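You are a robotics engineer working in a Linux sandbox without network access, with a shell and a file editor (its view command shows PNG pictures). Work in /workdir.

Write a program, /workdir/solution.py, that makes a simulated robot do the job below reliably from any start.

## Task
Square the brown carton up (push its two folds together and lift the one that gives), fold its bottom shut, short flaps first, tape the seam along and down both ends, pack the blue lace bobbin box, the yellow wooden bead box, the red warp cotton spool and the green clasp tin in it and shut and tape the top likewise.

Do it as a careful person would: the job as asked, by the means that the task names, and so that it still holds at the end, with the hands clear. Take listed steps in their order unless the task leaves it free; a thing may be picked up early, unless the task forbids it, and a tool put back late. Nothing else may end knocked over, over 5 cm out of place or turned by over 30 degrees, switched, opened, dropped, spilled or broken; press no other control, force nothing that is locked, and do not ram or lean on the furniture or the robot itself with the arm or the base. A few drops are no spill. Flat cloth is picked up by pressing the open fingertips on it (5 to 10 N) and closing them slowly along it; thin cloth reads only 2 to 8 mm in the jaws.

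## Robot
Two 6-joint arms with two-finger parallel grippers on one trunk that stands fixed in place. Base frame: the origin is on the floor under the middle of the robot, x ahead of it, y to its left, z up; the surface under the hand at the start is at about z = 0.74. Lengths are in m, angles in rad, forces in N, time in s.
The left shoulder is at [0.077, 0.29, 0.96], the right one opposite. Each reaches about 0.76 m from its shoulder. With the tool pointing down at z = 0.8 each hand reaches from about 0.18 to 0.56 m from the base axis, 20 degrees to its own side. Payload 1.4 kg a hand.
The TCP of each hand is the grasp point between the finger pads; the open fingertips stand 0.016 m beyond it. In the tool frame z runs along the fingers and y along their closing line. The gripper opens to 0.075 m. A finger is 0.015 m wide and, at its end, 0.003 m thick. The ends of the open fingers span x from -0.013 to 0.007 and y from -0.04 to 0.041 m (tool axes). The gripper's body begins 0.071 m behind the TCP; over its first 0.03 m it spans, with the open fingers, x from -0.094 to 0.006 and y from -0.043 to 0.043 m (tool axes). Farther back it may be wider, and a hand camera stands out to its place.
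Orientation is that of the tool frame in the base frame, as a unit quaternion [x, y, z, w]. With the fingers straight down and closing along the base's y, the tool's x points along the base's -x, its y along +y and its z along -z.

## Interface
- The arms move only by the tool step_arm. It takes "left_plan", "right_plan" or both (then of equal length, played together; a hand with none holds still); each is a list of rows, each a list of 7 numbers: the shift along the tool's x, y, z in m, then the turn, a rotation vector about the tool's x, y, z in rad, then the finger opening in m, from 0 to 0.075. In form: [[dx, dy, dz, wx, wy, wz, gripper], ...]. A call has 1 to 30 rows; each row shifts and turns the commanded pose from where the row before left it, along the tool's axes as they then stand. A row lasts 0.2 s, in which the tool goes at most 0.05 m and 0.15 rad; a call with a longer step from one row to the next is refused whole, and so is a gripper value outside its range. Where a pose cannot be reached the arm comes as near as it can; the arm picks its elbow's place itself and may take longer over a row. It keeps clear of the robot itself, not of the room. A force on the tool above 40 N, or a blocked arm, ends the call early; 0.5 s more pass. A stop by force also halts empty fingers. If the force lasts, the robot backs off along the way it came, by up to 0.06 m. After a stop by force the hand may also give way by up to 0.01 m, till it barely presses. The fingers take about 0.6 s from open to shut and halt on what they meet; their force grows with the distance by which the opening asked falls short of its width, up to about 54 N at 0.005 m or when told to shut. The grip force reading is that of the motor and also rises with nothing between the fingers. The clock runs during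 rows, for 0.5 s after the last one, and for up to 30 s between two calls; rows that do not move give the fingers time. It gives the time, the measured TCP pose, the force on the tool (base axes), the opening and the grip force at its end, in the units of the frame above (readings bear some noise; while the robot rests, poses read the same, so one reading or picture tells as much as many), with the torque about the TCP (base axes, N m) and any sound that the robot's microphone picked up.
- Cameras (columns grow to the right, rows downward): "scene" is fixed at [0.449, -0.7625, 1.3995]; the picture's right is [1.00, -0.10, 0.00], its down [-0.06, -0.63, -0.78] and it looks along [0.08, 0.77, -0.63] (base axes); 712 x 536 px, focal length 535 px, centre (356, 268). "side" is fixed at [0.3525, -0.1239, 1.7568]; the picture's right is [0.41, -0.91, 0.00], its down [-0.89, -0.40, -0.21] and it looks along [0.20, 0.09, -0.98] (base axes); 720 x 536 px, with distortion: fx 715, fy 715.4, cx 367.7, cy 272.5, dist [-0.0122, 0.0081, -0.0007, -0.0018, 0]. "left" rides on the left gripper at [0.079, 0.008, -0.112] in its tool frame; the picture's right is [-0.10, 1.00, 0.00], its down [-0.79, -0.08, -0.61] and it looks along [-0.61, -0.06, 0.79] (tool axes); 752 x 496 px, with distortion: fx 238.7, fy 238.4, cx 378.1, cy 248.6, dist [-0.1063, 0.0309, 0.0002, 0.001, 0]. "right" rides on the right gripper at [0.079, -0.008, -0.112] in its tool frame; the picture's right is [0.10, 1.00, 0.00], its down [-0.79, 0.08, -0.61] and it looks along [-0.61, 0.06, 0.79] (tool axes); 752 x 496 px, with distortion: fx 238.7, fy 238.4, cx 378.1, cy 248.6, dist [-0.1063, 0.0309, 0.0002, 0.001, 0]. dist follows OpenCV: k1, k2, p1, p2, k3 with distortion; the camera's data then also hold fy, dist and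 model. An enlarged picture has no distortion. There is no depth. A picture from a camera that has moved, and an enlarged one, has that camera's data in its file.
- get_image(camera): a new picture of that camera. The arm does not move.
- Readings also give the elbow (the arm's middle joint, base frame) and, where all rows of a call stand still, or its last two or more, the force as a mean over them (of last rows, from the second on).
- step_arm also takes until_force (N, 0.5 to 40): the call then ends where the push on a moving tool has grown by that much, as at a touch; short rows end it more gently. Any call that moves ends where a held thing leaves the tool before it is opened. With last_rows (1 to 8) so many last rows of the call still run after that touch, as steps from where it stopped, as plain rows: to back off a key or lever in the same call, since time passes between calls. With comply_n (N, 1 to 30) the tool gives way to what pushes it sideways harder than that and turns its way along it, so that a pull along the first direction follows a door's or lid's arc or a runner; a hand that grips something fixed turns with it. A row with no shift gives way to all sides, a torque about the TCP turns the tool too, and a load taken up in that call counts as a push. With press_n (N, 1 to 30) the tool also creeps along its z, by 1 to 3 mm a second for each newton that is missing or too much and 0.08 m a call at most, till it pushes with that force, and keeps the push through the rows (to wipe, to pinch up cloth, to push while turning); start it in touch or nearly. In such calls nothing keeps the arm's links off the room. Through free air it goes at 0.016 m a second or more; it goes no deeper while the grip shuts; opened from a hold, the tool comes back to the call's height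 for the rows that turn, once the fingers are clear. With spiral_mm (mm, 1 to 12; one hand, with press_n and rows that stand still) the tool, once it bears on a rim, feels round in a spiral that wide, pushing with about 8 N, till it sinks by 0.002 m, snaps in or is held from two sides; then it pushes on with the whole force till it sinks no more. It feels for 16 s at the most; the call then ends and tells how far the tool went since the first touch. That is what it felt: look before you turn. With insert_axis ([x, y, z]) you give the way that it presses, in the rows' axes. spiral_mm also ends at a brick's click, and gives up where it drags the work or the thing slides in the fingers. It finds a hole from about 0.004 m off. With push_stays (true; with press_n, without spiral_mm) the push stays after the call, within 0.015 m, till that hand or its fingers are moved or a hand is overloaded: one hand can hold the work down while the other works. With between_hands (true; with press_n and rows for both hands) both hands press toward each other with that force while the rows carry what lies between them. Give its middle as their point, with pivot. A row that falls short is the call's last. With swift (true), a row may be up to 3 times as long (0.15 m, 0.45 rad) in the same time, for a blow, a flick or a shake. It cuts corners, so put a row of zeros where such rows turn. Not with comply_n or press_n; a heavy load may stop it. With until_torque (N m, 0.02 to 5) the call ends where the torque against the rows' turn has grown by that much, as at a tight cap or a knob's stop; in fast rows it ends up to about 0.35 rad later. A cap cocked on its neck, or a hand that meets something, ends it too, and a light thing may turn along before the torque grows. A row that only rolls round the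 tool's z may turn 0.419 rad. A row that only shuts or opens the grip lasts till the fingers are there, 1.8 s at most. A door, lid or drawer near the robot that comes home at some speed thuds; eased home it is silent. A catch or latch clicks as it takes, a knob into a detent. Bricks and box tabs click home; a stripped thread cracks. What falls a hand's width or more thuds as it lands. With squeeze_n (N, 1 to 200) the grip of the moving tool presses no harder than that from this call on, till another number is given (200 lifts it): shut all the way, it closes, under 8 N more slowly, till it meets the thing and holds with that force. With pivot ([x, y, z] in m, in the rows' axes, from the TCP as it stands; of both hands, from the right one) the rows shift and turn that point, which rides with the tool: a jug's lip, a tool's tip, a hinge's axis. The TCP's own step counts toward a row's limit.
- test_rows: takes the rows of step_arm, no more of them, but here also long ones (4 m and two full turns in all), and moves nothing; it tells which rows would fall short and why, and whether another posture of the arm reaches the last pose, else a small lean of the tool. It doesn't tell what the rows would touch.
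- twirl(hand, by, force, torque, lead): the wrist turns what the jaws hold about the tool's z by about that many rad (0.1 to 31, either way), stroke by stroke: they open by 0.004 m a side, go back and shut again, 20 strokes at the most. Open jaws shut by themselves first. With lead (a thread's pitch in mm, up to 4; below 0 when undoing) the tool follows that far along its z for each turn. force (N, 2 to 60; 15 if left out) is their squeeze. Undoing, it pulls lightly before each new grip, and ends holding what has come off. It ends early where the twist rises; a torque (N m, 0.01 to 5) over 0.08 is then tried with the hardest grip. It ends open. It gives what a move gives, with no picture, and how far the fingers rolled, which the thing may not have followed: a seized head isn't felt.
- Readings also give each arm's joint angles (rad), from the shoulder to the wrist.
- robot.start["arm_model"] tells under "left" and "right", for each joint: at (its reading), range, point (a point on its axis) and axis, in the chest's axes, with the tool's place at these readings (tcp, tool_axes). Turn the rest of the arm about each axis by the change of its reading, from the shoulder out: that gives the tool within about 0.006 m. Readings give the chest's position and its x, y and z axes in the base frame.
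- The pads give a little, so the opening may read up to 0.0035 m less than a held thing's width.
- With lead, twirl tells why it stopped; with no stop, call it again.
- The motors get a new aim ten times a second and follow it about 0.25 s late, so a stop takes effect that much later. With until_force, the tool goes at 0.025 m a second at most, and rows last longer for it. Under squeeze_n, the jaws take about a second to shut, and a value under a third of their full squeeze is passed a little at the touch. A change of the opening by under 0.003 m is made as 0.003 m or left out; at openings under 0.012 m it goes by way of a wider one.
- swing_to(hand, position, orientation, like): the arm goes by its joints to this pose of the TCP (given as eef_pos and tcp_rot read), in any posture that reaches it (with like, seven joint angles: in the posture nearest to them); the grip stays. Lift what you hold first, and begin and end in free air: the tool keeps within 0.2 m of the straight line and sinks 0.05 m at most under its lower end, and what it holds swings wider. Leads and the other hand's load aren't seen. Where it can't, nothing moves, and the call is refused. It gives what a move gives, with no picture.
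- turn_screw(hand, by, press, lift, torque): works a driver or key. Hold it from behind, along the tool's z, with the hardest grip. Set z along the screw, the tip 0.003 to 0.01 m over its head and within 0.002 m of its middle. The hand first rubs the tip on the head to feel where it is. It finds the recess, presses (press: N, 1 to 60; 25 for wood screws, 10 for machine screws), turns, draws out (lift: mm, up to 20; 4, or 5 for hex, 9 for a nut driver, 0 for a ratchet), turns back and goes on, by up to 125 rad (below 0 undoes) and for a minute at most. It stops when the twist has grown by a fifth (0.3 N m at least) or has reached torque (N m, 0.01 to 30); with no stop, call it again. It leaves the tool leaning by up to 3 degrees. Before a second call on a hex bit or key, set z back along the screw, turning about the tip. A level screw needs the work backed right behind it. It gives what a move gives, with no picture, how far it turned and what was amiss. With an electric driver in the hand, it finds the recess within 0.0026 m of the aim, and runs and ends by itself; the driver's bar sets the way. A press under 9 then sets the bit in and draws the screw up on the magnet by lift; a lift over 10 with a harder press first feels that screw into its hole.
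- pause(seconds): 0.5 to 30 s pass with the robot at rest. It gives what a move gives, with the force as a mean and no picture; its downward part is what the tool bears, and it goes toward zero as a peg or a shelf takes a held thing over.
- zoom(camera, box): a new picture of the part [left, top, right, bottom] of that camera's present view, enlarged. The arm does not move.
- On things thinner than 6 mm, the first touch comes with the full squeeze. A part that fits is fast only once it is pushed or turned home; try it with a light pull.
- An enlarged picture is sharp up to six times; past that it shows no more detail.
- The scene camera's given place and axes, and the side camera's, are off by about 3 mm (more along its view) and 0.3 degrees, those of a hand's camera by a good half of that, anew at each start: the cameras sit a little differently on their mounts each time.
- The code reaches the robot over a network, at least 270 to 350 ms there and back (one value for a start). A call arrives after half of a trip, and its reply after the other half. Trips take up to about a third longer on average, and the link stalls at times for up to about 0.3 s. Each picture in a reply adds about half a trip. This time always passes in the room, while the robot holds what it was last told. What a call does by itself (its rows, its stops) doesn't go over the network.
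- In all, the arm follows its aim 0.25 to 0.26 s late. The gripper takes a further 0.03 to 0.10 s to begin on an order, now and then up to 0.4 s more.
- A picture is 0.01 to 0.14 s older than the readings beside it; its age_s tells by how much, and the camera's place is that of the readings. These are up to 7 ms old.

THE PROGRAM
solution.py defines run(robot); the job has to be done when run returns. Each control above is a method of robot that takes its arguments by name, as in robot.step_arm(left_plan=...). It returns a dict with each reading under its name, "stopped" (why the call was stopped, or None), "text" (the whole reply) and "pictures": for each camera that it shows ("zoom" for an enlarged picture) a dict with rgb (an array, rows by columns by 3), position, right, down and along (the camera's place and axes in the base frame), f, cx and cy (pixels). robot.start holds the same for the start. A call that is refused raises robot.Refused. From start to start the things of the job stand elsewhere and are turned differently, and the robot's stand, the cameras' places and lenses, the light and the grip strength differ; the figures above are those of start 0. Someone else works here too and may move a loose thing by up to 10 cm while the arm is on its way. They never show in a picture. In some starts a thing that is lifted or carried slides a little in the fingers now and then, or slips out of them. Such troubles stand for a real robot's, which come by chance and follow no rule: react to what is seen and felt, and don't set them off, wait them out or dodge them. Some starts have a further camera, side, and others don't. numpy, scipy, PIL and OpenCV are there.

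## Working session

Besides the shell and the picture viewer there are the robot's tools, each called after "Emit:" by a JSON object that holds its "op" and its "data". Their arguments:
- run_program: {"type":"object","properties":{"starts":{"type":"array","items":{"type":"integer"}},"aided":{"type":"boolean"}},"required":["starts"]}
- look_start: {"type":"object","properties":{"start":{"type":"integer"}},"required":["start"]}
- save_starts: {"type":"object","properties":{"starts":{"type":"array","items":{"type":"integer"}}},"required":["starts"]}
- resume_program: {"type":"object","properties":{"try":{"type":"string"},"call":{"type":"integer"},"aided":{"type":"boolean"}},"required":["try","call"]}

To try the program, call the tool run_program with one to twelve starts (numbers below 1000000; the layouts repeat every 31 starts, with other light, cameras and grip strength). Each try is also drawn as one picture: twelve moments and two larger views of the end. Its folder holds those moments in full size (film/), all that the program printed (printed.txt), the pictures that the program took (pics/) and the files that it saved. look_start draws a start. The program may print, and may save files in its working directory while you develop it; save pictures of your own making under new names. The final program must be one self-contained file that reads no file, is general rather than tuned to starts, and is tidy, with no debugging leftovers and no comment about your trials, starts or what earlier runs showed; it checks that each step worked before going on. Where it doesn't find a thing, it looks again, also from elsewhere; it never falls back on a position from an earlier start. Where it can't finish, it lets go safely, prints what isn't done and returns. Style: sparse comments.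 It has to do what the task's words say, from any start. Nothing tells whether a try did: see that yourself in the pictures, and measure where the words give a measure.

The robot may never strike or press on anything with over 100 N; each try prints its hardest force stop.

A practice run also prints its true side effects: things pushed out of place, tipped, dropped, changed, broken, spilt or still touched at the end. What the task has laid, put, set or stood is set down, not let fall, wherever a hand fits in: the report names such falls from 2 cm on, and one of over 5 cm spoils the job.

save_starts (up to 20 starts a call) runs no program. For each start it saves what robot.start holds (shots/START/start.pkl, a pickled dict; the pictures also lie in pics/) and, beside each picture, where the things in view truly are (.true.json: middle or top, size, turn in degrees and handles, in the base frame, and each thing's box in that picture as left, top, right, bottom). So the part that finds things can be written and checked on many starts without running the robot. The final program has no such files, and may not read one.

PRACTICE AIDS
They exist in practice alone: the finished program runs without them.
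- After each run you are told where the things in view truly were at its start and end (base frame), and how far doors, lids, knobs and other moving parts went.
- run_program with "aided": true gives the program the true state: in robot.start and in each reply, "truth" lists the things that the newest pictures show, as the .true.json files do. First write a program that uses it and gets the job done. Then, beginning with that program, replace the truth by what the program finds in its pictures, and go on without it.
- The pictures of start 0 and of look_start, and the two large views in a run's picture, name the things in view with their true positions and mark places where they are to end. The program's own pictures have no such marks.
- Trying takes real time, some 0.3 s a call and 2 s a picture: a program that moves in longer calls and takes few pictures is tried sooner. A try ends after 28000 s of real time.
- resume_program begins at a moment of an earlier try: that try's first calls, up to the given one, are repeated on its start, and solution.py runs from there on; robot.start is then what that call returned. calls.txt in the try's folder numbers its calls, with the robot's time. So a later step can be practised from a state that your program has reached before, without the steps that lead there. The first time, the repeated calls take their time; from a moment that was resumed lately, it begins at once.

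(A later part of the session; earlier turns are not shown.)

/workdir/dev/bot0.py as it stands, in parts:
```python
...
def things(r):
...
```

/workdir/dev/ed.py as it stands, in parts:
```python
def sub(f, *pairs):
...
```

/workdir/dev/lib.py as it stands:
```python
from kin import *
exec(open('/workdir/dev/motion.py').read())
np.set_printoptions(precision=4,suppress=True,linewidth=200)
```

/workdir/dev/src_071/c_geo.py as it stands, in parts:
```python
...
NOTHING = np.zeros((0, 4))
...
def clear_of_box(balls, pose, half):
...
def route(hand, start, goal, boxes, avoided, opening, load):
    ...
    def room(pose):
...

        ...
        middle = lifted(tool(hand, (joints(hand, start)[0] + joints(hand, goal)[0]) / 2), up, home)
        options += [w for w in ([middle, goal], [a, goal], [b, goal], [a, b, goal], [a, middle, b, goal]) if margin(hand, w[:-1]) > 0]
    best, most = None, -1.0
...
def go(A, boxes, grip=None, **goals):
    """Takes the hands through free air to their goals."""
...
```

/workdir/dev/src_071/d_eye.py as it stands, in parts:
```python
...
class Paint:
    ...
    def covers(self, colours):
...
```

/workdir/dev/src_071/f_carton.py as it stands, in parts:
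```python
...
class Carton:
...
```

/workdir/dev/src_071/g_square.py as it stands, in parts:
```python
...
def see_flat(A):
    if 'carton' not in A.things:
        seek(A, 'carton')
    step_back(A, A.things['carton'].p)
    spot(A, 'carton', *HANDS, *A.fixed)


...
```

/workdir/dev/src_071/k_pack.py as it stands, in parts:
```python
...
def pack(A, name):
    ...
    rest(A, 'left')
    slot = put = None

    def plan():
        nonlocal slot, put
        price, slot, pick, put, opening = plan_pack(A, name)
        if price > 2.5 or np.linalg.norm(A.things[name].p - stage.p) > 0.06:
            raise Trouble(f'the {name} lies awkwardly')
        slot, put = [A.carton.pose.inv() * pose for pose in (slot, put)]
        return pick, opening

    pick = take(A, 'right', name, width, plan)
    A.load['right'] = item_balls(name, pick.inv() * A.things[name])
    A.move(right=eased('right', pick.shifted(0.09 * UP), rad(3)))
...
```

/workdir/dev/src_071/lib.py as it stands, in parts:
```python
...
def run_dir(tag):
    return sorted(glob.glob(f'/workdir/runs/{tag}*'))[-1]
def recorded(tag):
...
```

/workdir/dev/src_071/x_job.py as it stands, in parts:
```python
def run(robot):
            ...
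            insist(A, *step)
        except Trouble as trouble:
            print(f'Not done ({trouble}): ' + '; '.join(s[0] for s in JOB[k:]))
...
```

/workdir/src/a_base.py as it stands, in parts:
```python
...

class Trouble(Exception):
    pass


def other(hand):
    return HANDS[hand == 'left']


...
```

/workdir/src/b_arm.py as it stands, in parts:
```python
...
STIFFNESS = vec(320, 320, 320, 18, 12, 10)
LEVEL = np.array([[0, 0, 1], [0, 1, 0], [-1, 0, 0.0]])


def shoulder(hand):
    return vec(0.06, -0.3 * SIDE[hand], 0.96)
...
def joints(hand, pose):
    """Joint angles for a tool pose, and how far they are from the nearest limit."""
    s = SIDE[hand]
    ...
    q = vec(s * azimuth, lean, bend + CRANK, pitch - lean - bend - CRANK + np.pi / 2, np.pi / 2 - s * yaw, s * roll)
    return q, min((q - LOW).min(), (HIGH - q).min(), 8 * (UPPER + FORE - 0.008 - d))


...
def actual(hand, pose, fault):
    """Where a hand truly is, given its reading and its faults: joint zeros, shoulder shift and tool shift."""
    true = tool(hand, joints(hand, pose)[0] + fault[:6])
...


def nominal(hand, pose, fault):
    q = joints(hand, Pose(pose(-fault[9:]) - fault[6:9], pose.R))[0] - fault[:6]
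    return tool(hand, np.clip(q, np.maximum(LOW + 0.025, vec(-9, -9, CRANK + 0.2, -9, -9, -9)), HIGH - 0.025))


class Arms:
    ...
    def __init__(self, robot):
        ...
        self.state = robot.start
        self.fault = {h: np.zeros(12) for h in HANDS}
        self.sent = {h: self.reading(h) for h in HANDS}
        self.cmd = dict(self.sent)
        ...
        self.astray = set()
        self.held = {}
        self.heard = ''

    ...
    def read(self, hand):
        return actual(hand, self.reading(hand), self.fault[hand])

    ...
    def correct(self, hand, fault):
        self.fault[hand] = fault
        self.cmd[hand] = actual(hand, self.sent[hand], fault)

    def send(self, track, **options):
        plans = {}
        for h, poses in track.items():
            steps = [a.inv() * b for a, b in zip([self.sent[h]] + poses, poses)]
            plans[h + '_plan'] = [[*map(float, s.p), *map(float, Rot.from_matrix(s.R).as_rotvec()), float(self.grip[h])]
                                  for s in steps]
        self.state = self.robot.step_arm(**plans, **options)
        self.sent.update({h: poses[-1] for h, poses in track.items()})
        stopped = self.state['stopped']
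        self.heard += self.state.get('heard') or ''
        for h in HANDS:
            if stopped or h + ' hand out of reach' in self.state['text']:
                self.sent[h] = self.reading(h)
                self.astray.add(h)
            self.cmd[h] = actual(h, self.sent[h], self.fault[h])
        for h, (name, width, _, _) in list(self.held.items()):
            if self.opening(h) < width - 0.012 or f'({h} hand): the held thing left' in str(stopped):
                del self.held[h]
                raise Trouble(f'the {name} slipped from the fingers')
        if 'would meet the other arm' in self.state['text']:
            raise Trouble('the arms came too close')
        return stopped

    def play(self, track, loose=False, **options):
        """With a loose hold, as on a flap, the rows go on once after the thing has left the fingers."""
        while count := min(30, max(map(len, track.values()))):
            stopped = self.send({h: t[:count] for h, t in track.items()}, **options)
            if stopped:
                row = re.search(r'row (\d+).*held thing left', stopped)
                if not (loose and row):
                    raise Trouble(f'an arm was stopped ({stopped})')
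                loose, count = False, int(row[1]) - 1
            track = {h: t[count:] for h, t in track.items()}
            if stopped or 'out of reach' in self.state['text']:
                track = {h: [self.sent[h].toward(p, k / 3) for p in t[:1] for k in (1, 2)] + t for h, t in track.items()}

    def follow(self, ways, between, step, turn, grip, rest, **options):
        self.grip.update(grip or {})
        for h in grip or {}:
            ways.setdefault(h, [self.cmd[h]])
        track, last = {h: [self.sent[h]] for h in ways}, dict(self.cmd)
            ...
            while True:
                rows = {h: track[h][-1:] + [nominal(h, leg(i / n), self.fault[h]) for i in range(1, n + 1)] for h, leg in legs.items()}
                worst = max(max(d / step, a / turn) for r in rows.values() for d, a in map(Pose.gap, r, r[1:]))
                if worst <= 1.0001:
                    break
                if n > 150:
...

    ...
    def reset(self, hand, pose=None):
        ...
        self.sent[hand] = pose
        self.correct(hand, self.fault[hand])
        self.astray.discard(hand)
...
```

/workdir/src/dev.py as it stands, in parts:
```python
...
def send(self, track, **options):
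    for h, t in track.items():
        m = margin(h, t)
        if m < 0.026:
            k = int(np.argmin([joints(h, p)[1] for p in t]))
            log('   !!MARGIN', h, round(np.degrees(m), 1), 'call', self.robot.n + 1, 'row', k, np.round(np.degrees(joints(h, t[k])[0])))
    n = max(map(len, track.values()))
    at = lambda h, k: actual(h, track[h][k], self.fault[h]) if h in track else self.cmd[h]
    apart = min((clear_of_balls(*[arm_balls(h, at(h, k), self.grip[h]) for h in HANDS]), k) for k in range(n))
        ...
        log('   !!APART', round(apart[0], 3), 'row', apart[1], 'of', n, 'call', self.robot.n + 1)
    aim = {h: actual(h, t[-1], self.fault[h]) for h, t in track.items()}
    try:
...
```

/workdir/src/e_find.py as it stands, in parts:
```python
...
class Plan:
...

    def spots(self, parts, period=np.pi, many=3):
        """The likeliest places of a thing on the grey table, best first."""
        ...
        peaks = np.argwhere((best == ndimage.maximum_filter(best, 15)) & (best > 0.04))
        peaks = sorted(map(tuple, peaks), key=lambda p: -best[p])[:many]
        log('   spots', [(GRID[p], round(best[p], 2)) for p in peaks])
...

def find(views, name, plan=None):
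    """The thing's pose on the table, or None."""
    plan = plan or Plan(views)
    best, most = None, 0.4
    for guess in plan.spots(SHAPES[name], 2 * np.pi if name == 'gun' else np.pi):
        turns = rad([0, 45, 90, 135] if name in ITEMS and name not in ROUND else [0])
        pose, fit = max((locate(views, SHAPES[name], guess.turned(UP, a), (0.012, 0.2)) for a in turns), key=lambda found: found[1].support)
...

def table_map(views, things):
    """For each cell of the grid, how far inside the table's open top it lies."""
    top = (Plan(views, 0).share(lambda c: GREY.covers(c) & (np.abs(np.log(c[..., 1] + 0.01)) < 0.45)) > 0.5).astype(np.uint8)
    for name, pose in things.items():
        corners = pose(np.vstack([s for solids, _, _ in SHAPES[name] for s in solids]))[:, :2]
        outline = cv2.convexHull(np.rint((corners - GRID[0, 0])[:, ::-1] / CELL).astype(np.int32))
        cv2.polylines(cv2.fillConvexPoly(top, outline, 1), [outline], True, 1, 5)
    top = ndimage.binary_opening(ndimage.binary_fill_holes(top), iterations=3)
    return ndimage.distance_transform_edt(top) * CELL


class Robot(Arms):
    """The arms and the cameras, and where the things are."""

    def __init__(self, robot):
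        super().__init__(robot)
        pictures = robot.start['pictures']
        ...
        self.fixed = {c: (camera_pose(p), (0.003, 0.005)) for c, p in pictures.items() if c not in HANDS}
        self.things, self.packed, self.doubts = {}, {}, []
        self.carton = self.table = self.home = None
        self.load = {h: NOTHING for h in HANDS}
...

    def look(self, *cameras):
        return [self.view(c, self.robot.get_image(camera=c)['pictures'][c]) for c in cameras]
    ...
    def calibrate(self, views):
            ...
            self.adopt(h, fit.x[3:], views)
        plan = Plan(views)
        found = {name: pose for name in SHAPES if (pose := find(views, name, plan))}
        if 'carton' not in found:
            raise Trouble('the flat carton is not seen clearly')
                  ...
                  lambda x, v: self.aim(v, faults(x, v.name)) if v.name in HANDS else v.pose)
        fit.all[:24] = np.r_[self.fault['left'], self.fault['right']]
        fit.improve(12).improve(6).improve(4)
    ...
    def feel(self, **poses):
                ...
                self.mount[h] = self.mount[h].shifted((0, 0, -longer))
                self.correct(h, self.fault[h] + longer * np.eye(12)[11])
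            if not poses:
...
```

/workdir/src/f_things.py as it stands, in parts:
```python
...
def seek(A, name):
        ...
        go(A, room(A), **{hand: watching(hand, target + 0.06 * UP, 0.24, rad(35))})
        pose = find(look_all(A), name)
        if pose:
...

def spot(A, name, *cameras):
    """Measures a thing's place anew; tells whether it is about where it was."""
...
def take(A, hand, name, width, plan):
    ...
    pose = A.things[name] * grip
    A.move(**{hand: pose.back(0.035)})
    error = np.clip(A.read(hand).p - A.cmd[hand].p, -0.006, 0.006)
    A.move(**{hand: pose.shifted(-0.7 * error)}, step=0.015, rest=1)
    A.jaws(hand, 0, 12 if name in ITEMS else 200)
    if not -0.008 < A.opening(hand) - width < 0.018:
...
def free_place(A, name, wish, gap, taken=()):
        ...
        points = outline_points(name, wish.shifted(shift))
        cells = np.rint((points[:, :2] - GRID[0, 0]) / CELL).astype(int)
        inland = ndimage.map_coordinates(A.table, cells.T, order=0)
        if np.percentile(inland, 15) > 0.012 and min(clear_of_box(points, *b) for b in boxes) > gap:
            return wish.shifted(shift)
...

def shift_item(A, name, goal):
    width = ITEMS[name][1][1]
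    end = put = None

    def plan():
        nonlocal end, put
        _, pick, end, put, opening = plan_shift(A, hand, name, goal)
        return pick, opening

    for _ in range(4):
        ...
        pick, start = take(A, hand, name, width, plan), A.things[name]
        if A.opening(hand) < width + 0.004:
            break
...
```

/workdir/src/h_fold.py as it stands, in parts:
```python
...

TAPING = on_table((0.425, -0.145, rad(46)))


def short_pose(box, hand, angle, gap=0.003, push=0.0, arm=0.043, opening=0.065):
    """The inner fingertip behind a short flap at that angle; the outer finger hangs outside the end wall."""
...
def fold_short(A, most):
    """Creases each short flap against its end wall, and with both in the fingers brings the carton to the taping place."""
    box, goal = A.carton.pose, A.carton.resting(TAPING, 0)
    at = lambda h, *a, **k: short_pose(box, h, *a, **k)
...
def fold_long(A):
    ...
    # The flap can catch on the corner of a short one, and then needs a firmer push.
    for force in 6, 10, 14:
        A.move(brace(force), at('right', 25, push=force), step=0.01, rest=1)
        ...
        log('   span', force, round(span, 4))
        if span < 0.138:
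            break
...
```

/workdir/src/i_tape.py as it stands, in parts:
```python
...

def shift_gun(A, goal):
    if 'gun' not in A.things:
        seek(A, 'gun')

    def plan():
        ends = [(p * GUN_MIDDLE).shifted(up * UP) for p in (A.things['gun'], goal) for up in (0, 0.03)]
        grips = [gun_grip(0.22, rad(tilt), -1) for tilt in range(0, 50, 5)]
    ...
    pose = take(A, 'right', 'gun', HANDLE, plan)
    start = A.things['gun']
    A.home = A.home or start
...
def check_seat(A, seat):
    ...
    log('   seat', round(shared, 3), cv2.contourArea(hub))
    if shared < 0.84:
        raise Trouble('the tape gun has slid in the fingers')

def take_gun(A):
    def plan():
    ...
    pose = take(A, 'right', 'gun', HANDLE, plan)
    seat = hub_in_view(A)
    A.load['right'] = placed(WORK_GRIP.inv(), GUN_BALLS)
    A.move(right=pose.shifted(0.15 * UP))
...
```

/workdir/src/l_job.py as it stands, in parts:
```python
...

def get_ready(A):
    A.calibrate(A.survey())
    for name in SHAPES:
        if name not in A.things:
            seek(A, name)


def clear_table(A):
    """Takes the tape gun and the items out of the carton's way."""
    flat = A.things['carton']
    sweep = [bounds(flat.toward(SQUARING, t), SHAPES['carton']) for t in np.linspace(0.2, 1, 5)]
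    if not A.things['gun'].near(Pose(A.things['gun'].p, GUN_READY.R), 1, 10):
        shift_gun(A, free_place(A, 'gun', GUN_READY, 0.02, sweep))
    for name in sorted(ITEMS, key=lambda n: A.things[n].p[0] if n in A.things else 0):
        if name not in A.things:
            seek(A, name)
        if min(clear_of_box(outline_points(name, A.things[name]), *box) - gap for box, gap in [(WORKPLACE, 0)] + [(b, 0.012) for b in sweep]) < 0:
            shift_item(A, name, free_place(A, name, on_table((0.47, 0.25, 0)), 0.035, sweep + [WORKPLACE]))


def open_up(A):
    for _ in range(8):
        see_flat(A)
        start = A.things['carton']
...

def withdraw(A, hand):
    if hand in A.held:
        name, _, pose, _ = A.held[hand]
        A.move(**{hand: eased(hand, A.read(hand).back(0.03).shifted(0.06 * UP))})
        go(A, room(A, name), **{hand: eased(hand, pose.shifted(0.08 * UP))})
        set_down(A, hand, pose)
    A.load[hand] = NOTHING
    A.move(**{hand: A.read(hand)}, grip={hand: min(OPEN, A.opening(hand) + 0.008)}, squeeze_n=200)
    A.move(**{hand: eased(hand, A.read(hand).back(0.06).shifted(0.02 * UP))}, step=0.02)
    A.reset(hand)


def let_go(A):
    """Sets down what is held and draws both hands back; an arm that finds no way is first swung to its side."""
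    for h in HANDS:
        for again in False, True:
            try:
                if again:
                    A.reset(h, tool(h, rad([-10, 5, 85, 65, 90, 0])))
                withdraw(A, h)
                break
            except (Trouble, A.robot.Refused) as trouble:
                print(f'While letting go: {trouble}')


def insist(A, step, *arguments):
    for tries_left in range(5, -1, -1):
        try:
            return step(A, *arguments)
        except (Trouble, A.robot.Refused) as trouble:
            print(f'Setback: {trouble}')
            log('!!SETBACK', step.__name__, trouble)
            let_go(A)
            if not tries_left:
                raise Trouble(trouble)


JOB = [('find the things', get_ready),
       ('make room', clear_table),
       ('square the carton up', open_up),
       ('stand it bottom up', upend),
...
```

```bash
cd /workdir; cat > /tmp/t2.py <<'E'
exec(open('/workdir/src/lib.py').read())
import base64,zlib,io
def st_of(d,name):
    class U(pickle.Unpickler):
        def persistent_load(self,n): return globals()[n]
    n,state,cams,tr,saved=U(io.BytesIO(zlib.decompress(base64.b64decode(open(d+f'/ck_{name}.txt').read())))).load()
    A=Robot.__new__(Robot); A.__dict__.update(state); return A
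A=st_of('/workdir/runs/072_start17','s0')
print(A.fault)
name='yellow wooden bead box'
pr,pick,end,put,o=plan_shift(A,'left',name,on_table((0.44,0.16,0)))
print(pr,pick.p,deg(joints('left',pick)[0]),deg(joints('left',pick)[1]))
n=nominal('left',pick,A.fault['left']); print(n.p,deg(joints('left',n)[0]),deg(joints('left',n)[1]))
for d in sorted(glob.glob('/workdir/runs/072*')):
    A=st_of(d,'s0'); print(d[-8:],[ (deg(A.fault[h][:6]).round(1).tolist(),(A.fault[h][6:]*1000).round().tolist()) for h in HANDS][0])
E
python3 /tmp/t2.py; grep -E '^   (all|arm|find)' runs/072_start17/log.txt | head -12 | cut -c1-260
```

```text
{'left': array([ 0.0092, -0.0065, -0.0087, -0.073 ,  0.0237,  0.0422, -0.0189,  0.0018, -0.0026,  0.001 ,  0.0002, -0.0038]), 'right': array([-0.0009,  0.0011, -0.002 , -0.0407, -0.0114,  0.0468, -0.0055, -0.0078,  0.0005, -0.0014, -0.0002,  0.0007])}
0.022750949836599078 [0.4838 0.0298 0.7657] [ 33.1803  65.0307  52.8078  52.8027  86.6614 -20.6533] 9.930792107144205
[0.4871 0.0398 0.7601] [ 31.7836  72.9216  38.553   64.2736  85.1631 -23.9283] 1.8466883597964774
_start10 ([-0.3, 0.1, 0.7, 1.7, -1.0, 2.8], [2.0, 8.0, 1.0, -1.0, -1.0, -1.0])
_start16 ([-0.2, 0.1, 0.2, 1.9, -0.6, -2.6], [10.0, 4.0, 1.0, 1.0, 0.0, -1.0])
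_start17 ([0.5, -0.4, -0.5, -4.2, 1.4, 2.4], [-19.0, 2.0, -3.0, 1.0, 0.0, -4.0])
_start18 ([-0.6, 0.6, 0.3, 3.8, -0.1, -0.1], [17.0, 3.0, 1.0, 2.0, -1.0, -0.0])
_start19 ([0.3, 0.6, -0.2, 0.1, 2.5, 1.9], [1.0, -1.0, 3.0, 2.0, 2.0, -0.0])
_start20 ([-0.8, 0.1, 0.9, 7.2, -0.8, 0.7], [26.0, 3.0, -6.0, -4.0, 2.0, 2.0])
_start21 ([0.1, -0.0, -0.1, 0.1, 0.9, 5.1], [-2.0, 9.0, 2.0, 3.0, -1.0, -4.0])
_start22 ([-0.5, 0.3, 0.1, 1.7, -1.6, -2.3], [8.0, 2.0, 0.0, -0.0, -0.0, -1.0])
_start23 ([0.7, 0.1, 0.1, 0.2, 2.2, -1.7], [2.0, 0.0, 3.0, 1.0, 1.0, -0.0])
_start24 ([-0.1, 0.2, 0.4, 2.7, 0.5, -1.4], [13.0, 3.0, 1.0, 2.0, -2.0, -1.0])
2_start5 ([-0.0, 0.2, 0.2, 1.6, 1.2, -2.3], [7.0, -2.0, 3.0, 1.0, -3.0, -2.0])
2_start9 ([-0.3, 0.2, -0.1, 0.1, -0.7, -0.3], [-3.0, 3.0, -1.0, 1.0, 1.0, -1.0])
   arm right [ 0.4152 -0.2204  0.4417  0.0003  0.0051 -0.0025 -0.0369 -0.0079  0.0464 -0.0066 -0.005   0.0005 -0.0012  0.     -0.0013] 0.6480513041621839
   arm left [ 0.4176 -0.2213  0.4423  0.0103 -0.012  -0.0069 -0.0721  0.0215  0.0481 -0.0206  0.0024 -0.0051  0.0002  0.0003 -0.0023] 0.7395850518533047
   find carton [ 0.4163 -0.221   0.4415] 0.69 1864
   find gun [ 0.4662 -0.499   0.2925] 0.87 517
   find blue lace bobbin box [0.374  0.1014 1.3336] 0.91 525
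   find yellow wooden bead box [0.4831 0.0271 2.2107] 0.95 476
   find red warp cotton spool [ 0.6186 -0.1047  1.8322] 0.77 231
   find green clasp tin [0.5429 0.1351 1.2797] 0.67 268
   all [ 0.0092 -0.0065 -0.0087 -0.073   0.0237  0.0422 -0.0189  0.0018 -0.0026  0.001   0.0002 -0.0038] [-0.0009  0.0011 -0.002  -0.0407 -0.0114  0.0468 -0.0055 -0.0078  0.0005 -0.0014 -0.0002  0.0007] 0.77 [0.74 0.77 0.85 0.58 0.79 0.69 0.78 0.72 0.82 0.82 0
   find red warp cotton spool [ 0.4138 -0.5839  2.8224] 0.21 11
   find red warp cotton spool [ 0.4738 -0.4896  0.305 ] 0.41 16
   find red warp cotton spool [ 0.3832 -0.6546  2.8512] 0.21 13
```

```bash
cd /workdir; mkdir -p dev/src_072; cp src/*.py dev/src_072/; cat dev/ed.py; grep -n 'joints(' src/*.py | grep -v 'def joints' | grep '\[1\]' | cut -c1-170; sed -n 80,190p src/dev.py; cat src/fake.py | head -70
```

```text
def sub(f, *pairs):
    s=open(f).read()
    for a,b in zip(pairs[::2],pairs[1::2]):
        assert s.count(a)==1,(f,a,s.count(a))
        s=s.replace(a,b)
    open(f,'w').write(s)
def between(f,a,b,new):
    s=open(f).read(); i=s.index(a); j=s.index(b,i) if b else len(s)
    open(f,'w').write(s[:i]+new+s[j:])
src/b_arm.py:61:    return min(joints(hand, p)[1] for p in poses)
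src/b_arm.py:68:    return max(options, key=lambda p: min(joints(hand, p)[1], room))
src/b_arm.py:72:    return pose if joints(hand, pose)[1] > rad(1) else eased(hand, pose, rad(2))
src/dev.py:45:            k = int(np.argmin([joints(h, p)[1] for p in t]))
src/f_things.py:86:    return max(0, 1 - joints(hand, pose)[1] / rad(9)) ** 2 + max(0, 1 - clear / gap) ** 2
        x, y = np.clip(x, w, W - w), np.clip(y, 0.75 * w, H - 0.75 * w)
        r.zoom(camera=cam, box=[int(x - w), int(y - 0.75 * w), int(x + w), int(y + 0.75 * w)])
    else:
        r.get_image(camera=cam)
    th = getattr(r, 'now', {})
    short = lambda n: ''.join(w[0] for w in n.split()[2:4])
    log(f'   PIC{r.n}', ' '.join(f"{short(n)}={t['now']:.0f}" for n, t in sorted(th.items()) if 'now' in t and 'carton' in n),
        *[f"{n[-6:]}{t['centre']} {t.get('yaw', '')} {t.get('tilt', '')}" for n, t in sorted(th.items()) if n in ('brown carton', 'red tape gun')])
    return th


CAMS = {}


def truth(A):
    t = A.robot.truth
    if 'brown carton left wall' in t and 'brown carton right wall' in t:
        l, r = [vec(*t[f'brown carton {n} wall']['centre']) for n in HANDS]
        short = lambda n: ''.join(w[0] for w in n.split()[2:4])
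        log('   TRUE ', (l + r) / 2, round(np.degrees(bearing(l - r)) - 90), ' '.join(f"{short(n)}={x['now']:.0f}" for n, x in sorted(t.items()) if 'now' in x and 'carton' in n))


def begin(robot, packed=None):
    """Returns the robot and a dict of saved variables."""
    if packed is None:
        arms = Robot(Proxy(robot))
        for k, c in robot.start['pictures'].items():
            CAMS[k] = {**{a: b for a, b in c.items() if a != 'rgb'}, 'shape': c['rgb'].shape[:2]}
        return arms, {}
    n, state, cams, truth, saved = loads(zlib.decompress(base64.b64decode(packed)))
    arms = Robot.__new__(Robot)
    arms.carton = None; arms.heard = ''; arms.held = {}; arms.packed = {}; arms.doubts = []; arms.home = None; arms.table = None
    arms.__dict__.update(state)
    arms.robot, arms.state = Proxy(robot, n), robot.start
    if arms.carton: c = arms.carton; arms.carton = Carton(c.pose, c.skew, c.upper, c.lower)
    arms.robot.truth = truth
    CAMS.update(cams)
    return arms, saved


def dumps(x):
    import io
    class P(pickle.Pickler):
        def persistent_id(self, o):
            if isinstance(o, type) and globals().get(o.__name__) is o:
                return o.__name__
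    f = io.BytesIO(); P(f, protocol=2).dump(x)
    return f.getvalue()


def loads(b):
    import io
    class U(pickle.Unpickler):
        def persistent_load(self, name):
            return globals()[name]
    return U(io.BytesIO(b)).load()


def mark(arms, name, **saved):
    if not REC or REC[-1][0] != arms.robot.n:
        arms.move(right=arms.cmd['right'])
    data = (arms.robot.n, {k: v for k, v in arms.__dict__.items() if k not in ('robot', 'state')}, CAMS, arms.robot.truth, saved)
    open(f'ck_{name}.txt', 'w').write(base64.b64encode(zlib.compress(dumps(data))).decode())
    pickle.dump(REC, open('rec.pkl', 'wb'))
    log(f'== MARK {name} call {arms.robot.n}')



_view = Robot.view
VIEWS = []


def view(self, camera, pic):
    v = _view(self, camera, pic)
    VIEWS.append((self.robot.n, camera, {k: x for k, x in self.state.items() if k not in ('pictures', 'truth', 'arm_model')},
                  {k: x for k, x in pic.items() if k != 'rgb'}, v.pose.p, v.pose.R, v.balls, dict(self.robot.now)))
    pickle.dump(VIEWS, open('views.pkl', 'wb'))
    return v


Robot.view = view

FAKE = False


def where(A, cam=None, **k):
    G = A.carton.pose.inv() * A.read('right') * WORK_GRIP.inv()
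    msg = f"   roller {np.round(G.p * 1000)} lean {np.degrees(np.arctan2(-G.R[1, 0], -G.R[2, 0])):.0f} side {np.degrees(np.arcsin(G.R[0, 0])):.0f} yaw {np.degrees(np.arcsin(G.R[1, 2])):.0f}"
    if cam:
        th = show(A, cam, **k)
        if 'red tape gun' in th:
            c = A.carton.pose.inv()(th['red tape gun']['centre'])
            msg += f" true-est centre {np.round((c - G((-0.1415, 0.0505, 0))) * 1000)}"
    log(msg)


def true_box(A):
    t = A.robot.now
    g = lambda n: vec(*t[n]['centre']) if n in t else None
    l, r, f, b = g('brown carton left wall'), g('brown carton right wall'), g('brown carton'), g('brown carton back wall')
    c = (l + r) / 2 if l is not None and r is not None else (f + b) / 2 if b is not None and f is not None else None
    if c is None or f is None:
        return log('   BOX ?', l, r, f, b)
    x = unit(c - f)
    log('   BOX', c, 'roll', round(np.degrees(np.arctan2(-x[2], np.hypot(x[0], x[1])))), 'left', l, 'right', r)


def true_of(A, name):
    t = A.robot.now.get({'gun': 'red tape gun'}.get(name, name))
    return t and (t['centre'], t.get('yaw'), t.get('tilt'))
WATCH = False
"""Dry run of solution.py on a perfect robot: catches typos and reach problems."""
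import sys,pickle,json,os,numpy as np
from scipy.spatial.transform import Rotation as Rot
os.makedirs('/tmp/fake',exist_ok=True); os.chdir('/tmp/fake')
s=int(sys.argv[1]); ns={'__name__':'solution'}
exec(open('/workdir/solution.py').read(),ns)
class R:
    class Refused(Exception): pass
    def __init__(r):
        r.start=pickle.load(open(f'/workdir/shots/{s}/start.pkl','rb'))
        r.start['truth']=[t for c in r.start['pictures'] for t in json.load(open(f'/workdir/shots/{s}/pics/000_{c}.true.json'))['things']]
        r.st={k:v for k,v in r.start.items() if k not in('pictures','truth')}; r.st['text']=''; r.st['heard']='rip snap'
        if ns.get('CK'):
            cmd=ns['loads'](ns['zlib'].decompress(ns['base64'].b64decode(ns['CK'])))[1]['sent']
            for h,P in cmd.items(): r.st[h+'_eef_pos']=r.start[h+'_eef_pos']=P.p; r.st[h+'_tcp_rot']=r.start[h+'_tcp_rot']=Rot.from_matrix(P.R).as_quat()
    def step_arm(r,**k):
        for h in('left','right'):
            p=np.array(r.st[h+'_eef_pos']);Q=Rot.from_quat(r.st[h+'_tcp_rot'])
            for w in k.get(h+'_plan',[]):
                assert np.linalg.norm(w[:3])<=.0501 and np.linalg.norm(w[3:6])<=.1501,w
                p=p+Q.apply(w[:3]);Q=Q*Rot.from_rotvec(w[3:6]);r.st[h+'_opening']=w[6]
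            r.st[h+'_eef_pos']=p;r.st[h+'_tcp_rot']=Q.as_quat()
        r.st['time']+=.85+.2*len(k.get('left_plan',k.get('right_plan')))
        return dict(r.st)
    def swing_to(r,**k): return dict(r.st)
    def pause(r,seconds): r.st['time']+=seconds; return dict(r.st)
    def get_image(r,camera): return {'pictures':{camera:r.start['pictures'][camera]},'truth':r.start['truth']}
    def zoom(r,camera,box): return {'pictures':{'zoom':r.start['pictures'][camera]},'truth':r.start['truth']}
ns['Robot'].feel=lambda self,**p:self.move(**p)
ns['FAKE']=True
exec("""
Carton.fitted=lambda self,*a,**k:setattr(self,'support',1-0.01*abs(self.tilt)*len(k)) or self
Carton.short_flaps_down=lambda self,*a:True
Carton.taped=lambda self,*a:np.ones(3)
spot=lambda *a:True
hub_in_view=check_seat=lambda *a:None
find_packed=lambda A,n,*g:A.packed.update({n:g[0]}) or True
WIDTH=[0]
_take=take
def take(A,hand,name,width,plan):
    WIDTH[0]=width; return _take(A,hand,name,width,plan)
Arms.opening=lambda self,h:self.held[h][1] if h in self.held else self.grip[h] or WIDTH[0]
def calibrate(self,views):
    T=self.robot.truth
    for n in ITEMS: self.things[n]=on_table((*T[n]['centre'][:2],rad(T[n].get('yaw',0))))
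    t=T['brown carton back wall']; v=-unit(vec(*t['axis'][:2],0))
    self.things['carton']=flat_pose(vec(*t['centre'][:2],TABLE)-0.07*np.cross(v,UP),bearing(v))
    g=T.get('red tape gun',{'centre':(0.5,-0.48),'yaw':5})
    self.things['gun']=on_table((*g['centre'][:2],rad(g['yaw'])))
    self.table=table_map(views[:len(self.robot.start['pictures'])],self.things)
Robot.calibrate=calibrate
Robot.look=lambda self,*c:[None]
Carton.other_end_=0
LOW_SPOTS=[]
_report=report
def report(self,track,aim):
    _report(self,track,aim)
    if 'left' in track and not self.held:
        for p in track['left']:
            b=placed(p,hand_balls(self.grip['left'])); LOW_SPOTS.append((self.robot.n,b[b[:,2]-b[:,3]<0.79]))
""",ns)
src=open('/workdir/solution.py').read()
exec(src[src.index('def square(A)'):src.index('# ---',src.index('def square(A)'))].replace('0.002 < closer < 0.03','True'),ns)
if len(sys.argv)>2: exec(sys.argv[2],ns)
ns['run'](R())
L=open('log.txt').read().split('\n')
print('\n'.join(l[:150] for l in L if any(w in l for w in ('!!','STEP','plan','stance','pack')))); print([l for l in L if l.startswith('#')][-1])
pickle.dump(ns['LOW_SPOTS'],open('low.pkl','wb'))
```

```bash
cd /workdir; cat > /tmp/t2.py <<'E'
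import pickle,glob,numpy as np
Q=[]
for f in sorted(glob.glob('/workdir/runs/07[12]*/rec.pkl')):
    for n,cmd,st in pickle.load(open(f,'rb')):
        for h in ('left','right'):
            q=np.degrees(st[h+'_joint angles'])
            if abs(q[5]-90)>72: Q.append((f[14:26],n,h,round(q[5])))
print(len(Q),Q[:40])
E
python3 /tmp/t2.py
cd src; cat > /tmp/e.py <<'E'
exec(open('/workdir/dev/ed.py').read())
sub('b_arm.py',
"LEVEL = np.array([[0, 0, 1], [0, 1, 0], [-1, 0, 0.0]])\n",
"LEVEL = np.array([[0, 0, 1], [0, 1, 0], [-1, 0, 0.0]])\n# For each arm, as measured at the start: joint zeros, shoulder shift and tool shift.\nFAULT = {h: np.zeros(12) for h in HANDS}\n",
'''"""Joint angles for a tool pose, and how far they are from the nearest limit."""''','''"""Joint angles for a tool pose, and how much farther the arm could stretch."""''',
"    return q, min((q - LOW).min(), (HIGH - q).min(), 8 * (UPPER + FORE - 0.008 - d))","    return q, UPPER + FORE - 0.008 - d",
"    return min(joints(hand, p)[1] for p in poses)",
'''    """How far the joints stay from their limits, and from the wrist's dead point."""
    def least(pose):
        q, slack = joints(hand, pose.shifted(-FAULT[hand][6:9]))
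        q -= FAULT[hand][:6]
        return min((q - LOW).min(), (HIGH - q).min(), 8 * slack, rad(80) - abs(q[4] - np.pi / 2))
    return min(map(least, poses))''',
"min(joints(hand, p)[1], room))","min(margin(hand, [p]), room))",
"if joints(hand, pose)[1] > rad(1)","if margin(hand, [pose]) > rad(1)",
'''"""Where a hand truly is, given its reading and its faults: joint zeros, shoulder shift and tool shift."""''','''"""Where a hand truly is, given its reading."""''',
"def nominal(hand, pose, fault):\n","def nominal(hand, pose):\n    fault = FAULT[hand]\n",
"        self.fault = {h: np.zeros(12) for h in HANDS}\n","        FAULT.update({h: np.zeros(12) for h in HANDS})\n",
"        self.held = {}\n","        self.things, self.held = {}, {}\n",
"self.reading(hand), self.fault[hand])","self.reading(hand), FAULT[hand])",
"        self.fault[hand] = fault\n","        FAULT[hand] = fault\n",
"nominal(h, leg(i / n), self.fault[h])","nominal(h, leg(i / n))",
"        self.correct(hand, self.fault[hand])","        self.correct(hand, FAULT[hand])",
"                worst = max(max(d / step, a / turn) for r in rows.values() for d, a in map(Pose.gap, r, r[1:]))\n",
"""                worst = max(max(d / step, a / turn) for r in rows.values() for d, a in map(Pose.gap, r, r[1:]))
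                worst = max(worst, *[np.abs(np.diff([joints(h, p)[0][:3] for p in r], axis=0)).max() / 0.135 for h, r in rows.items()])
""")
between('b_arm.py',"    def send(self","    def follow(self",'''    def send(self, track, **options):
        """Gives the reason if the call ended early."""
        plans = {}
        for h, poses in track.items():
            steps = [a.inv() * b for a, b in zip([self.sent[h]] + poses, poses)]
            plans[h + '_plan'] = [[*map(float, s.p), *map(float, Rot.from_matrix(s.R).as_rotvec()), float(self.grip[h])]
                                  for s in steps]
        self.state = self.robot.step_arm(**plans, **options)
        self.sent.update({h: poses[-1] for h, poses in track.items()})
        self.heard += self.state.get('heard') or ''
        ended = self.state['stopped'] or ''.join(re.findall('out of reach.*', self.state['text']))
        if not (ended or all(self.reading(h).near(self.sent[h], 0.09, 30) for h in track)):
            ended = 'it did not follow its rows'
        for h in HANDS:
            if self.state['stopped'] or ended and h in track:
                self.sent[h] = self.reading(h)
                self.astray.add(h)
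            self.correct(h, FAULT[h])
        for h, (name, width, _, _) in list(self.held.items()):
            if self.opening(h) < width - 0.012 or f'({h} hand): the held thing left' in ended:
                del self.held[h]
                self.things.pop(name, None)
                raise Trouble(f'the {name} slipped from the fingers')
        return ended

    def play(self, track, loose=False, **options):
        """A row just out of reach is left out. With a loose hold, as on a flap, the rows go on once after it has left the fingers."""
        bridge = ()
        while count := min(30, max(map(len, track.values()))):
            ended = self.send({h: t[:count] for h, t in track.items()}, **options)
            if 'out of reach' in ended and 'other arm' not in ended:
                count = max(int(re.search(r'row (\\d+)', ended)[1]), len(bridge) + 1)
            elif 'held thing left' in ended and loose:
                loose, count = False, int(re.search(r'row (\\d+)', ended)[1]) - 1
            elif ended:
                raise Trouble(f'an arm was stopped: {ended}')
            bridge = (0.3, 0.65) if ended else ()
            track = {h: [self.sent[h].toward(p, k) for p in t[count:count + 1] for k in bridge] + t[count:] for h, t in track.items()}

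''')
sub('e_find.py',
"        self.things, self.packed, self.doubts = {}, {}, []\n","        self.packed, self.doubts = {}, []\n",
"np.r_[self.fault['left'], self.fault['right']]","np.r_[FAULT['left'], FAULT['right']]",
"self.correct(h, self.fault[h] + longer","self.correct(h, FAULT[h] + longer",
"def spots(self, parts, period=np.pi, many=3):","def spots(self, parts, period=np.pi):",
"key=lambda p: -best[p])[:many]","key=lambda p: -best[p])[:8]",
'''def find(views, name, plan=None):
    """The thing's pose on the table, or None."""
    plan = plan or Plan(views)
    best, most = None, 0.4
    for guess in plan.spots(SHAPES[name], 2 * np.pi if name == 'gun' else np.pi):
''','''def find(views, name, known, plan=None):
    """The thing's pose on the table, or None."""
    guesses = (plan or Plan(views)).spots(SHAPES[name], 2 * np.pi if name == 'gun' else np.pi)
    if name in ITEMS and 'gun' in known:
        guesses = [g for g in guesses if clear_of_box(vec((*g.p + 0.02 * UP, 0)), *bounds(known['gun'], SHAPES['gun'])) > 0]
    best, most = None, 0.4
    for guess in guesses[:3]:
''',
'''        plan = Plan(views)
        found = {name: pose for name in SHAPES if (pose := find(views, name, plan))}
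''','''        plan, found = Plan(views), {}
        for name in SHAPES:
            if pose := find(views, name, found, plan):
                found[name] = pose
''',
"self.carton = self.table = self.home = None","self.carton = self.table = self.home = self.taping = None")
between('e_find.py',"def table_map(","class Robot(",'''def table_map(views, things):
    """For each cell of the grid, how far inside the table's open top it lies."""
    def hull(cells):
        return cv2.fillConvexPoly(np.zeros(GRID.shape[:2], np.uint8), cv2.convexHull(np.rint(cells[:, ::-1]).astype(np.int32)), 1) > 0

    grey = Plan(views, 0).share(lambda c: GREY.covers(c) & (np.abs(np.log(c[..., 1] + 0.01)) < 0.45)) > 0.5
    covered = {name: hull((pose(np.vstack([s for solids, _, _ in SHAPES[name] for s in solids]))[:, :2] - GRID[0, 0]) / CELL)
               for name, pose in things.items()}
    top = grey | ndimage.binary_dilation(np.any(list(covered.values()), axis=0), iterations=3)
    parts = ndimage.label(ndimage.binary_opening(top, iterations=3))[0]
    top = parts == np.median(parts[covered['carton']])
    top = ndimage.binary_fill_holes(top) & hull(np.argwhere(ndimage.binary_opening(top & grey, iterations=3)))
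    return ndimage.distance_transform_edt(top) * CELL


''')
sub('e_find.py',"    def look(self, *cameras):",'''    def inland(self, points):
        return ndimage.map_coordinates(self.table, ((np.atleast_2d(points)[:, :2] - GRID[0, 0]) / CELL).T, order=0)

    def look(self, *cameras):''')
sub('c_geo.py',"if margin(hand, w[:-1]) > 0]","if margin(hand, w[:-1]) > rad(2)]")
sub('f_things.py',
"pose = find(look_all(A), name)","pose = find(look_all(A), name, A.things)",
'''        cells = np.rint((points[:, :2] - GRID[0, 0]) / CELL).astype(int)
        inland = ndimage.map_coordinates(A.table, cells.T, order=0)
        if np.percentile(inland, 15)''','''        if np.percentile(A.inland(points), 15)''',
"1 - joints(hand, pose)[1] / rad(9))","1 - margin(hand, [pose]) / rad(9))")
between('f_things.py',"def take(","    A.move(**{hand: pose.back(0.035)})",'''def take(A, hand, name, width, pose, opening):
    """Grips a thing after a last look at it; gives the pose of the grip."""
    grip = A.things[name].inv() * pose
    go(A, room(A), {hand: opening}, **{hand: eased(hand, pose.back(0.075), rad(3))})
    if not spot(A, name, hand):
        raise Trouble(f'the {name} has moved')
    pose = A.things[name] * grip
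''')
sub('f_things.py',"A.jaws(hand, 0, 12 if name in ITEMS else 200)","A.jaws(hand, 0, 30 if name in ROUND else 12 if name in ITEMS else 200)")
between('f_things.py',"def shift_item(","        if A.opening(hand) < width + 0.004:",'''def shift_item(A, name, goal):
    width = ITEMS[name][1][1]
    for _ in range(4):
        plans = {h: plan_shift(A, h, name, goal) for h in HANDS}
        hand = min(HANDS, key=lambda h: plans[h][0] + 0.2 * SIDE[h])
        _, pick, end, put, opening = plans[hand]
        rest(A, other(hand))
        pick, start = take(A, hand, name, width, pick, opening), A.things[name]
''')
between('i_tape.py',"def shift_gun(","    start = A.things['gun']",'''def shift_gun(A, goal):
    ends = [(p * GUN_MIDDLE).shifted(up * UP) for p in (whereabouts(A, 'gun'), goal) for up in (0, 0.03)]
    grips = [gun_grip(0.22, rad(tilt), -1) for tilt in range(0, 50, 5)]
    grip = max(grips, key=lambda g: min(margin('right', [p * g for p in ends]), rad(8)))
    pose = take(A, 'right', 'gun', HANDLE, ends[0] * grip, 0.05)
''')
between('i_tape.py',"def take_gun(","    seat = hub_in_view(A)\n    A.load",'''def ready_gun(A, taken=()):
    if abs(wrap(whereabouts(A, 'gun').yaw - GUN_READY.yaw)) > rad(12):
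        shift_gun(A, free_place(A, 'gun', GUN_READY, 0.02, taken))


def take_gun(A):
    ready_gun(A)
    pose = take(A, 'right', 'gun', HANDLE, A.things['gun'] * GUN_MIDDLE * WORK_GRIP, 0.05)
''')
sub('i_tape.py',"shared < 0.84","shared < 0.93")
sub('f_things.py',"def spot(A, name, *cameras):",'''def whereabouts(A, name):
    if name not in A.things:
        seek(A, name)
    return A.things[name]


def spot(A, name, *cameras):''')
sub('g_square.py','''    if 'carton' not in A.things:
        seek(A, 'carton')
    step_back(A, A.things['carton'].p)
''','''    step_back(A, whereabouts(A, 'carton').p)
''')
between('k_pack.py',"    slot = put = None\n","    A.load['right'] = item_balls",'''    price, slot, pick, put, opening = plan_pack(A, name)
    if price > 2.5 or np.linalg.norm(A.things[name].p - stage.p) > 0.06:
        raise Trouble(f'the {name} lies awkwardly')
    slot, put = [A.carton.pose.inv() * pose for pose in (slot, put)]
    pick = take(A, 'right', name, width, pick, opening)
''')
sub('h_fold.py',"TAPING = on_table((0.425, -0.145, rad(46)))\n\n\n",'''def taping_place(A):
    """Near the robot, but with the end that the left hand presses on well inside the table's edge."""
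    places = [on_table((0.425 + d, -0.145 + 0.7 * d, rad(46 + 75 * d))) for d in np.linspace(0, 0.04, 5)]
    return max(places, key=lambda place: min(A.inland(place((0, 0.075, 0)))[0], 0.04))


''',"A.carton.resting(TAPING, 0)","A.carton.resting(A.taping, 0)",
"    for force in 6, 10, 14:","    for force, free in (6, 0.1305), (10, 0.12), (14, 0):","        if span < 0.138:","        if span < free:")
between('l_job.py',"def get_ready(","def open_up(",'''def get_ready(A):
    A.calibrate(A.survey())
    A.taping = taping_place(A)
    log('   taping', numbers(A.taping))
    for name in SHAPES:
        whereabouts(A, name)


def clear_table(A):
    """Takes the tape gun and the items out of the carton's way."""
    def put_aside(A, name):
        points = outline_points(name, whereabouts(A, name))
        if min(clear_of_box(points, *WORKPLACE), *[clear_of_box(points, *box) - 0.012 for box in sweep]) < 0:
            shift_item(A, name, free_place(A, name, on_table((0.47, 0.25, 0)), 0.035, sweep + [WORKPLACE]))

    flat = whereabouts(A, 'carton')
    sweep = [bounds(flat.toward(SQUARING, t), SHAPES['carton']) for t in np.linspace(0.2, 1, 5)]
    insist(A, ready_gun, sweep)
    for name in sorted(ITEMS, key=lambda n: whereabouts(A, n).p[0]):
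        insist(A, put_aside, name)


''')
s=open('l_job.py').read().replace('TAPING','A.taping'); open('l_job.py','w').write(s)
between('l_job.py',"def withdraw(","JOB = [",'''def withdraw(A, hand):
    if hand in A.held:
        name, _, pose, _ = A.held[hand]
        rest(A, other(hand))
        A.move(**{hand: eased(hand, A.read(hand).back(0.03).shifted(0.06 * UP))})
        go(A, room(A, name), **{hand: eased(hand, pose.shifted(0.08 * UP))})
        set_down(A, hand, pose)
    A.load[hand] = NOTHING
    A.move(**{hand: A.read(hand)}, grip={hand: min(OPEN, A.opening(hand) + 0.008)}, squeeze_n=200)
    A.move(**{hand: eased(hand, A.read(hand).back(0.06).shifted(0.02 * UP))}, step=0.02)
    A.reset(hand)


def let_go(A):
    """Draws both hands back and sets down what is held; an arm that finds no way is first swung to its side."""
    for h in sorted(HANDS, key=lambda h: h in A.held):
        for again in False, True:
            try:
                if again:
                    A.reset(h, tool(h, rad([-10, 5, 85, 65, 90, 0])))
                withdraw(A, h)
                break
            except (Trouble, A.robot.Refused) as trouble:
                print(f'While letting go: {trouble}')
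                log('!!LETGO', trouble)


def insist(A, step, *arguments):
    for _ in range(8):
        try:
            if A.held:
                raise Trouble('a hand cannot set its load down')
            return step(A, *arguments)
        except (Trouble, A.robot.Refused) as trouble:
            print(f'Setback: {trouble}')
            log('!!SETBACK', step.__name__, trouble)
            reason = trouble
            let_go(A)
    raise Stuck(reason)


''')
sub('a_base.py',"class Trouble(Exception):\n    pass\n",'class Trouble(Exception):\n    """A step went wrong and is to be tried again."""\n\n\nclass Stuck(Exception):\n    """A step goes wrong each time."""\n')
sub('x_job.py',"except Trouble as trouble","except Stuck as trouble")
sub('dev.py',"""        m = margin(h, t)
        if m < 0.026:
            k = int(np.argmin([joints(h, p)[1] for p in t]))""","""        ms = [margin(h, [actual(h, p, FAULT[h])]) for p in t]; m = min(ms)
        if m < 0.015:
            k = int(np.argmin(ms))""",
"actual(h, track[h][k], self.fault[h])","actual(h, track[h][k], FAULT[h])","actual(h, t[-1], self.fault[h])","actual(h, t[-1], FAULT[h])",
"    arms.__dict__.update(state)\n","    arms.__dict__.update(state); FAULT.update(state['fault'])\n",
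"    data = (arms.robot.n, {k: v for k, v in arms.__dict__.items() if k not in ('robot', 'state')}","    arms.fault = dict(FAULT)\n    data = (arms.robot.n, {k: v for k, v in arms.__dict__.items() if k not in ('robot', 'state')}")
sub('lib.py',"A.__dict__.update(state); return A","A.__dict__.update(state); FAULT.update(A.fault); return A",
"    return sorted(glob.glob(f'/workdir/runs/{tag}*'))[-1]","    return f'/workdir/runs/{tag}' if os.path.isdir(f'/workdir/runs/{tag}') else sorted(glob.glob(f'/workdir/runs/{tag}*'))[-1]")
sub('fake.py',"def take(A,hand,name,width,plan):\n    WIDTH[0]=width; return _take(A,hand,name,width,plan)","def take(A,hand,name,width,*a):\n    WIDTH[0]=width; return _take(A,hand,name,width,*a)","r.st['text']='';","r.st['text']=''; r.st['stopped']=None;")
E
python3 /tmp/e.py; grep -n 'self.fault\|A.fault\|TAPING' *.py | cut -c1-140; ./build.sh dev.py x_job.py cfg.py; cat cfg.py; (time python3 fake.py 16) 2>&1 | tail -60
```

```text
1 [('072_start23/', 188, 'right', 9)]
lib.py:72:    A = Robot.__new__(Robot); A.__dict__.update(state); FAULT.update(A.fault); return A
FIRST, LAST = 0, 99
==== STEP 0 find the things t 0.0
==== STEP 1 make room t 24.549999999999997
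   plan left green clasp tin [28.  0.  0.  1.] [0.063  0.0178] 0.17
   plan right green clasp tin [56.  0.  0. 57.] [0.0727 0.0081] 8.21
==== STEP 2 square the carton up t 60.55000000000002
==== STEP 3 stand it bottom up t 106.20000000000002
==== STEP 4 fold the bottom shut t 129.90000000000003
==== STEP 5 tape the bottom t 184.75000000000009
==== STEP 6 change ends t 273.9000000000001
==== STEP 7 turn the carton over t 273.9000000000001
   stance left [ 42.  66. 168.] -0.34
   stance right [  31.   33. -114.] -0.03
   stance left [55. 18. 86.] -0.09
   stance right [ 49.  14. -76.] -0.04
==== STEP 8 open the top t 324.9000000000001
   stance left [ 38.  60. 129.] -0.36
   stance right [ 38.  71. 246.] -0.23
==== STEP 9 pack the blue lace bobbin box t 357.45000000000005
   plan left blue lace bobbin box [ 0. -0.  0.  1.] [0.0535 0.015 ] 0.02
   plan right blue lace bobbin box [34. -0.  0. -1.] [0.0588 0.0114] 0.35
   pack blue lace bobbin box [72. 27. -8.  3.] [0.0113 0.6406 0.0113 0.0092] 0.61
==== STEP 10 pack the yellow wooden bead box t 413.2999999999997
   plan left yellow wooden bead box [27. -7. -1.  0.] [0.0704 0.0153] 0.33
   plan right yellow wooden bead box [ 57. -19.   1.  -6.] [0.0695 0.0083] 4.56
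   pack yellow wooden bead box [-4. 19.  1. -3.] [ 0.0102 -0.3752 -0.0094  0.0453] 0.4
==== STEP 11 pack the red warp cotton spool t 464.3999999999995
   plan left red warp cotton spool [  21.    0.    0. -143.] [0.0688 0.0181] 0.09
   plan right red warp cotton spool [60.  0.  0.  2.] [0.0669 0.0083] 117.24
   pack red warp cotton spool [108.  11.   0.   0.] [ 0.0124 -0.2896 -0.0081 -0.0241] 0.18
==== STEP 12 pack the green clasp tin t 517.2999999999994
   plan left green clasp tin [-0.  0.  0. 49.] [0.0649 0.018 ] 0.0
   plan right green clasp tin [ 57.   0.   0. -35.] [0.072 0.008] 8.13
   pack green clasp tin [-91.  28.   5.   2.] [ 0.0113 -0.2259 -0.0005 -0.0641] 0.63
==== STEP 13 fold the top shut t 570.4499999999997
   stance left [50. 42. 70.] -0.26
   stance right [ 29.  20. -13.] 0.09
   !!route left 1 0.002 [-0.008  0.272]
   !!route right 2 0.003 [-0.008  0.256]
   !!route right 2 -0.002 [-0.013  0.217]
==== STEP 14 tape the top t 654.3499999999997
==== STEP 15 put the tape gun back t 743.4999999999998
#311 t759 r [423 -504 837] e[-0 0 -0|0 -0 0] F[0 -0 0] o50.0 ['']

real	1m6.438s
user	1m6.574s
sys	0m0.251s
```

```bash
cd /workdir/src; python3 - <<'E'
exec(open('/workdir/dev/ed.py').read())
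sub('l_job.py',"near(A.taping, 0.07, 50)","near(A.taping, 0.11, 52)")
E
cat > /tmp/t1.py <<'E'
exec(open('/workdir/src/lib.py').read())
ims=[]
for tag in sys.argv[1:]:
    A,views,T=resurvey(tag); A.calibrate(views)
    T_=A.table>0
    P=Plan(views,0); col=np.dstack([P.share(lambda c:c[...,k]) for k in range(3)])
    im=np.clip(col*100,0,255).astype(np.uint8); im=cv2.resize(im,None,fx=2,fy=2)
    cs=cv2.findContours(cv2.resize(T_.astype(np.uint8),None,fx=2,fy=2),cv2.RETR_LIST,cv2.CHAIN_APPROX_NONE)[0]; cv2.drawContours(im,cs,-1,(0,255,255),1)
    def px(p): return np.rint(2*(np.asarray(p)[...,:2]-GRID[0,0])[...,::-1]/CELL).astype(np.int32)
    for name,pose in A.things.items():
        c=pose(np.vstack([s_ for so,_,_ in SHAPES[name] for s_ in so]))
        cv2.polylines(im,[cv2.convexHull(px(c))],True,(255,200,0),1)
    tp=taping_place(A); print(tag,numbers(tp),list(A.things))
    for P,col in ((tp,(255,0,0)),(PACKING,(0,255,0))):
        cv2.polylines(im,[px(P([(.07,.1,0),(-.07,.1,0),(-.07,-.1,0),(.07,-.1,0)]))],True,col,1)
    im=np.ascontiguousarray(im[::-1,::-1]); cv2.putText(im,tag[9:],(3,15),0,0.5,(255,255,255),1)
    ims.append(im)
sheet(ims,3,560)
E
time python3 /tmp/t1.py 072_start19 072_start16 071_start4 072_start22 072_start17 071_start13
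```

```text
072_start19 [ 0.425  -0.145   0.8029] ['carton', 'blue lace bobbin box', 'yellow wooden bead box', 'red warp cotton spool', 'green clasp tin']
072_start16 [ 0.465  -0.117   0.8552] ['carton', 'gun', 'blue lace bobbin box', 'yellow wooden bead box', 'red warp cotton spool', 'green clasp tin']
071_start4 [ 0.465  -0.117   0.8552] ['carton', 'gun', 'blue lace bobbin box', 'yellow wooden bead box', 'red warp cotton spool', 'green clasp tin']
072_start22 [ 0.425  -0.145   0.8029] ['carton', 'gun', 'blue lace bobbin box', 'yellow wooden bead box', 'red warp cotton spool', 'green clasp tin']
072_start17 [ 0.425  -0.145   0.8029] ['carton', 'gun', 'blue lace bobbin box', 'yellow wooden bead box', 'red warp cotton spool', 'green clasp tin']
071_start13 [ 0.425  -0.145   0.8029] ['carton', 'gun', 'blue lace bobbin box', 'yellow wooden bead box', 'red warp cotton spool', 'green clasp tin']
real	1m6.758s
user	1m41.595s
sys	0m1.688s
```

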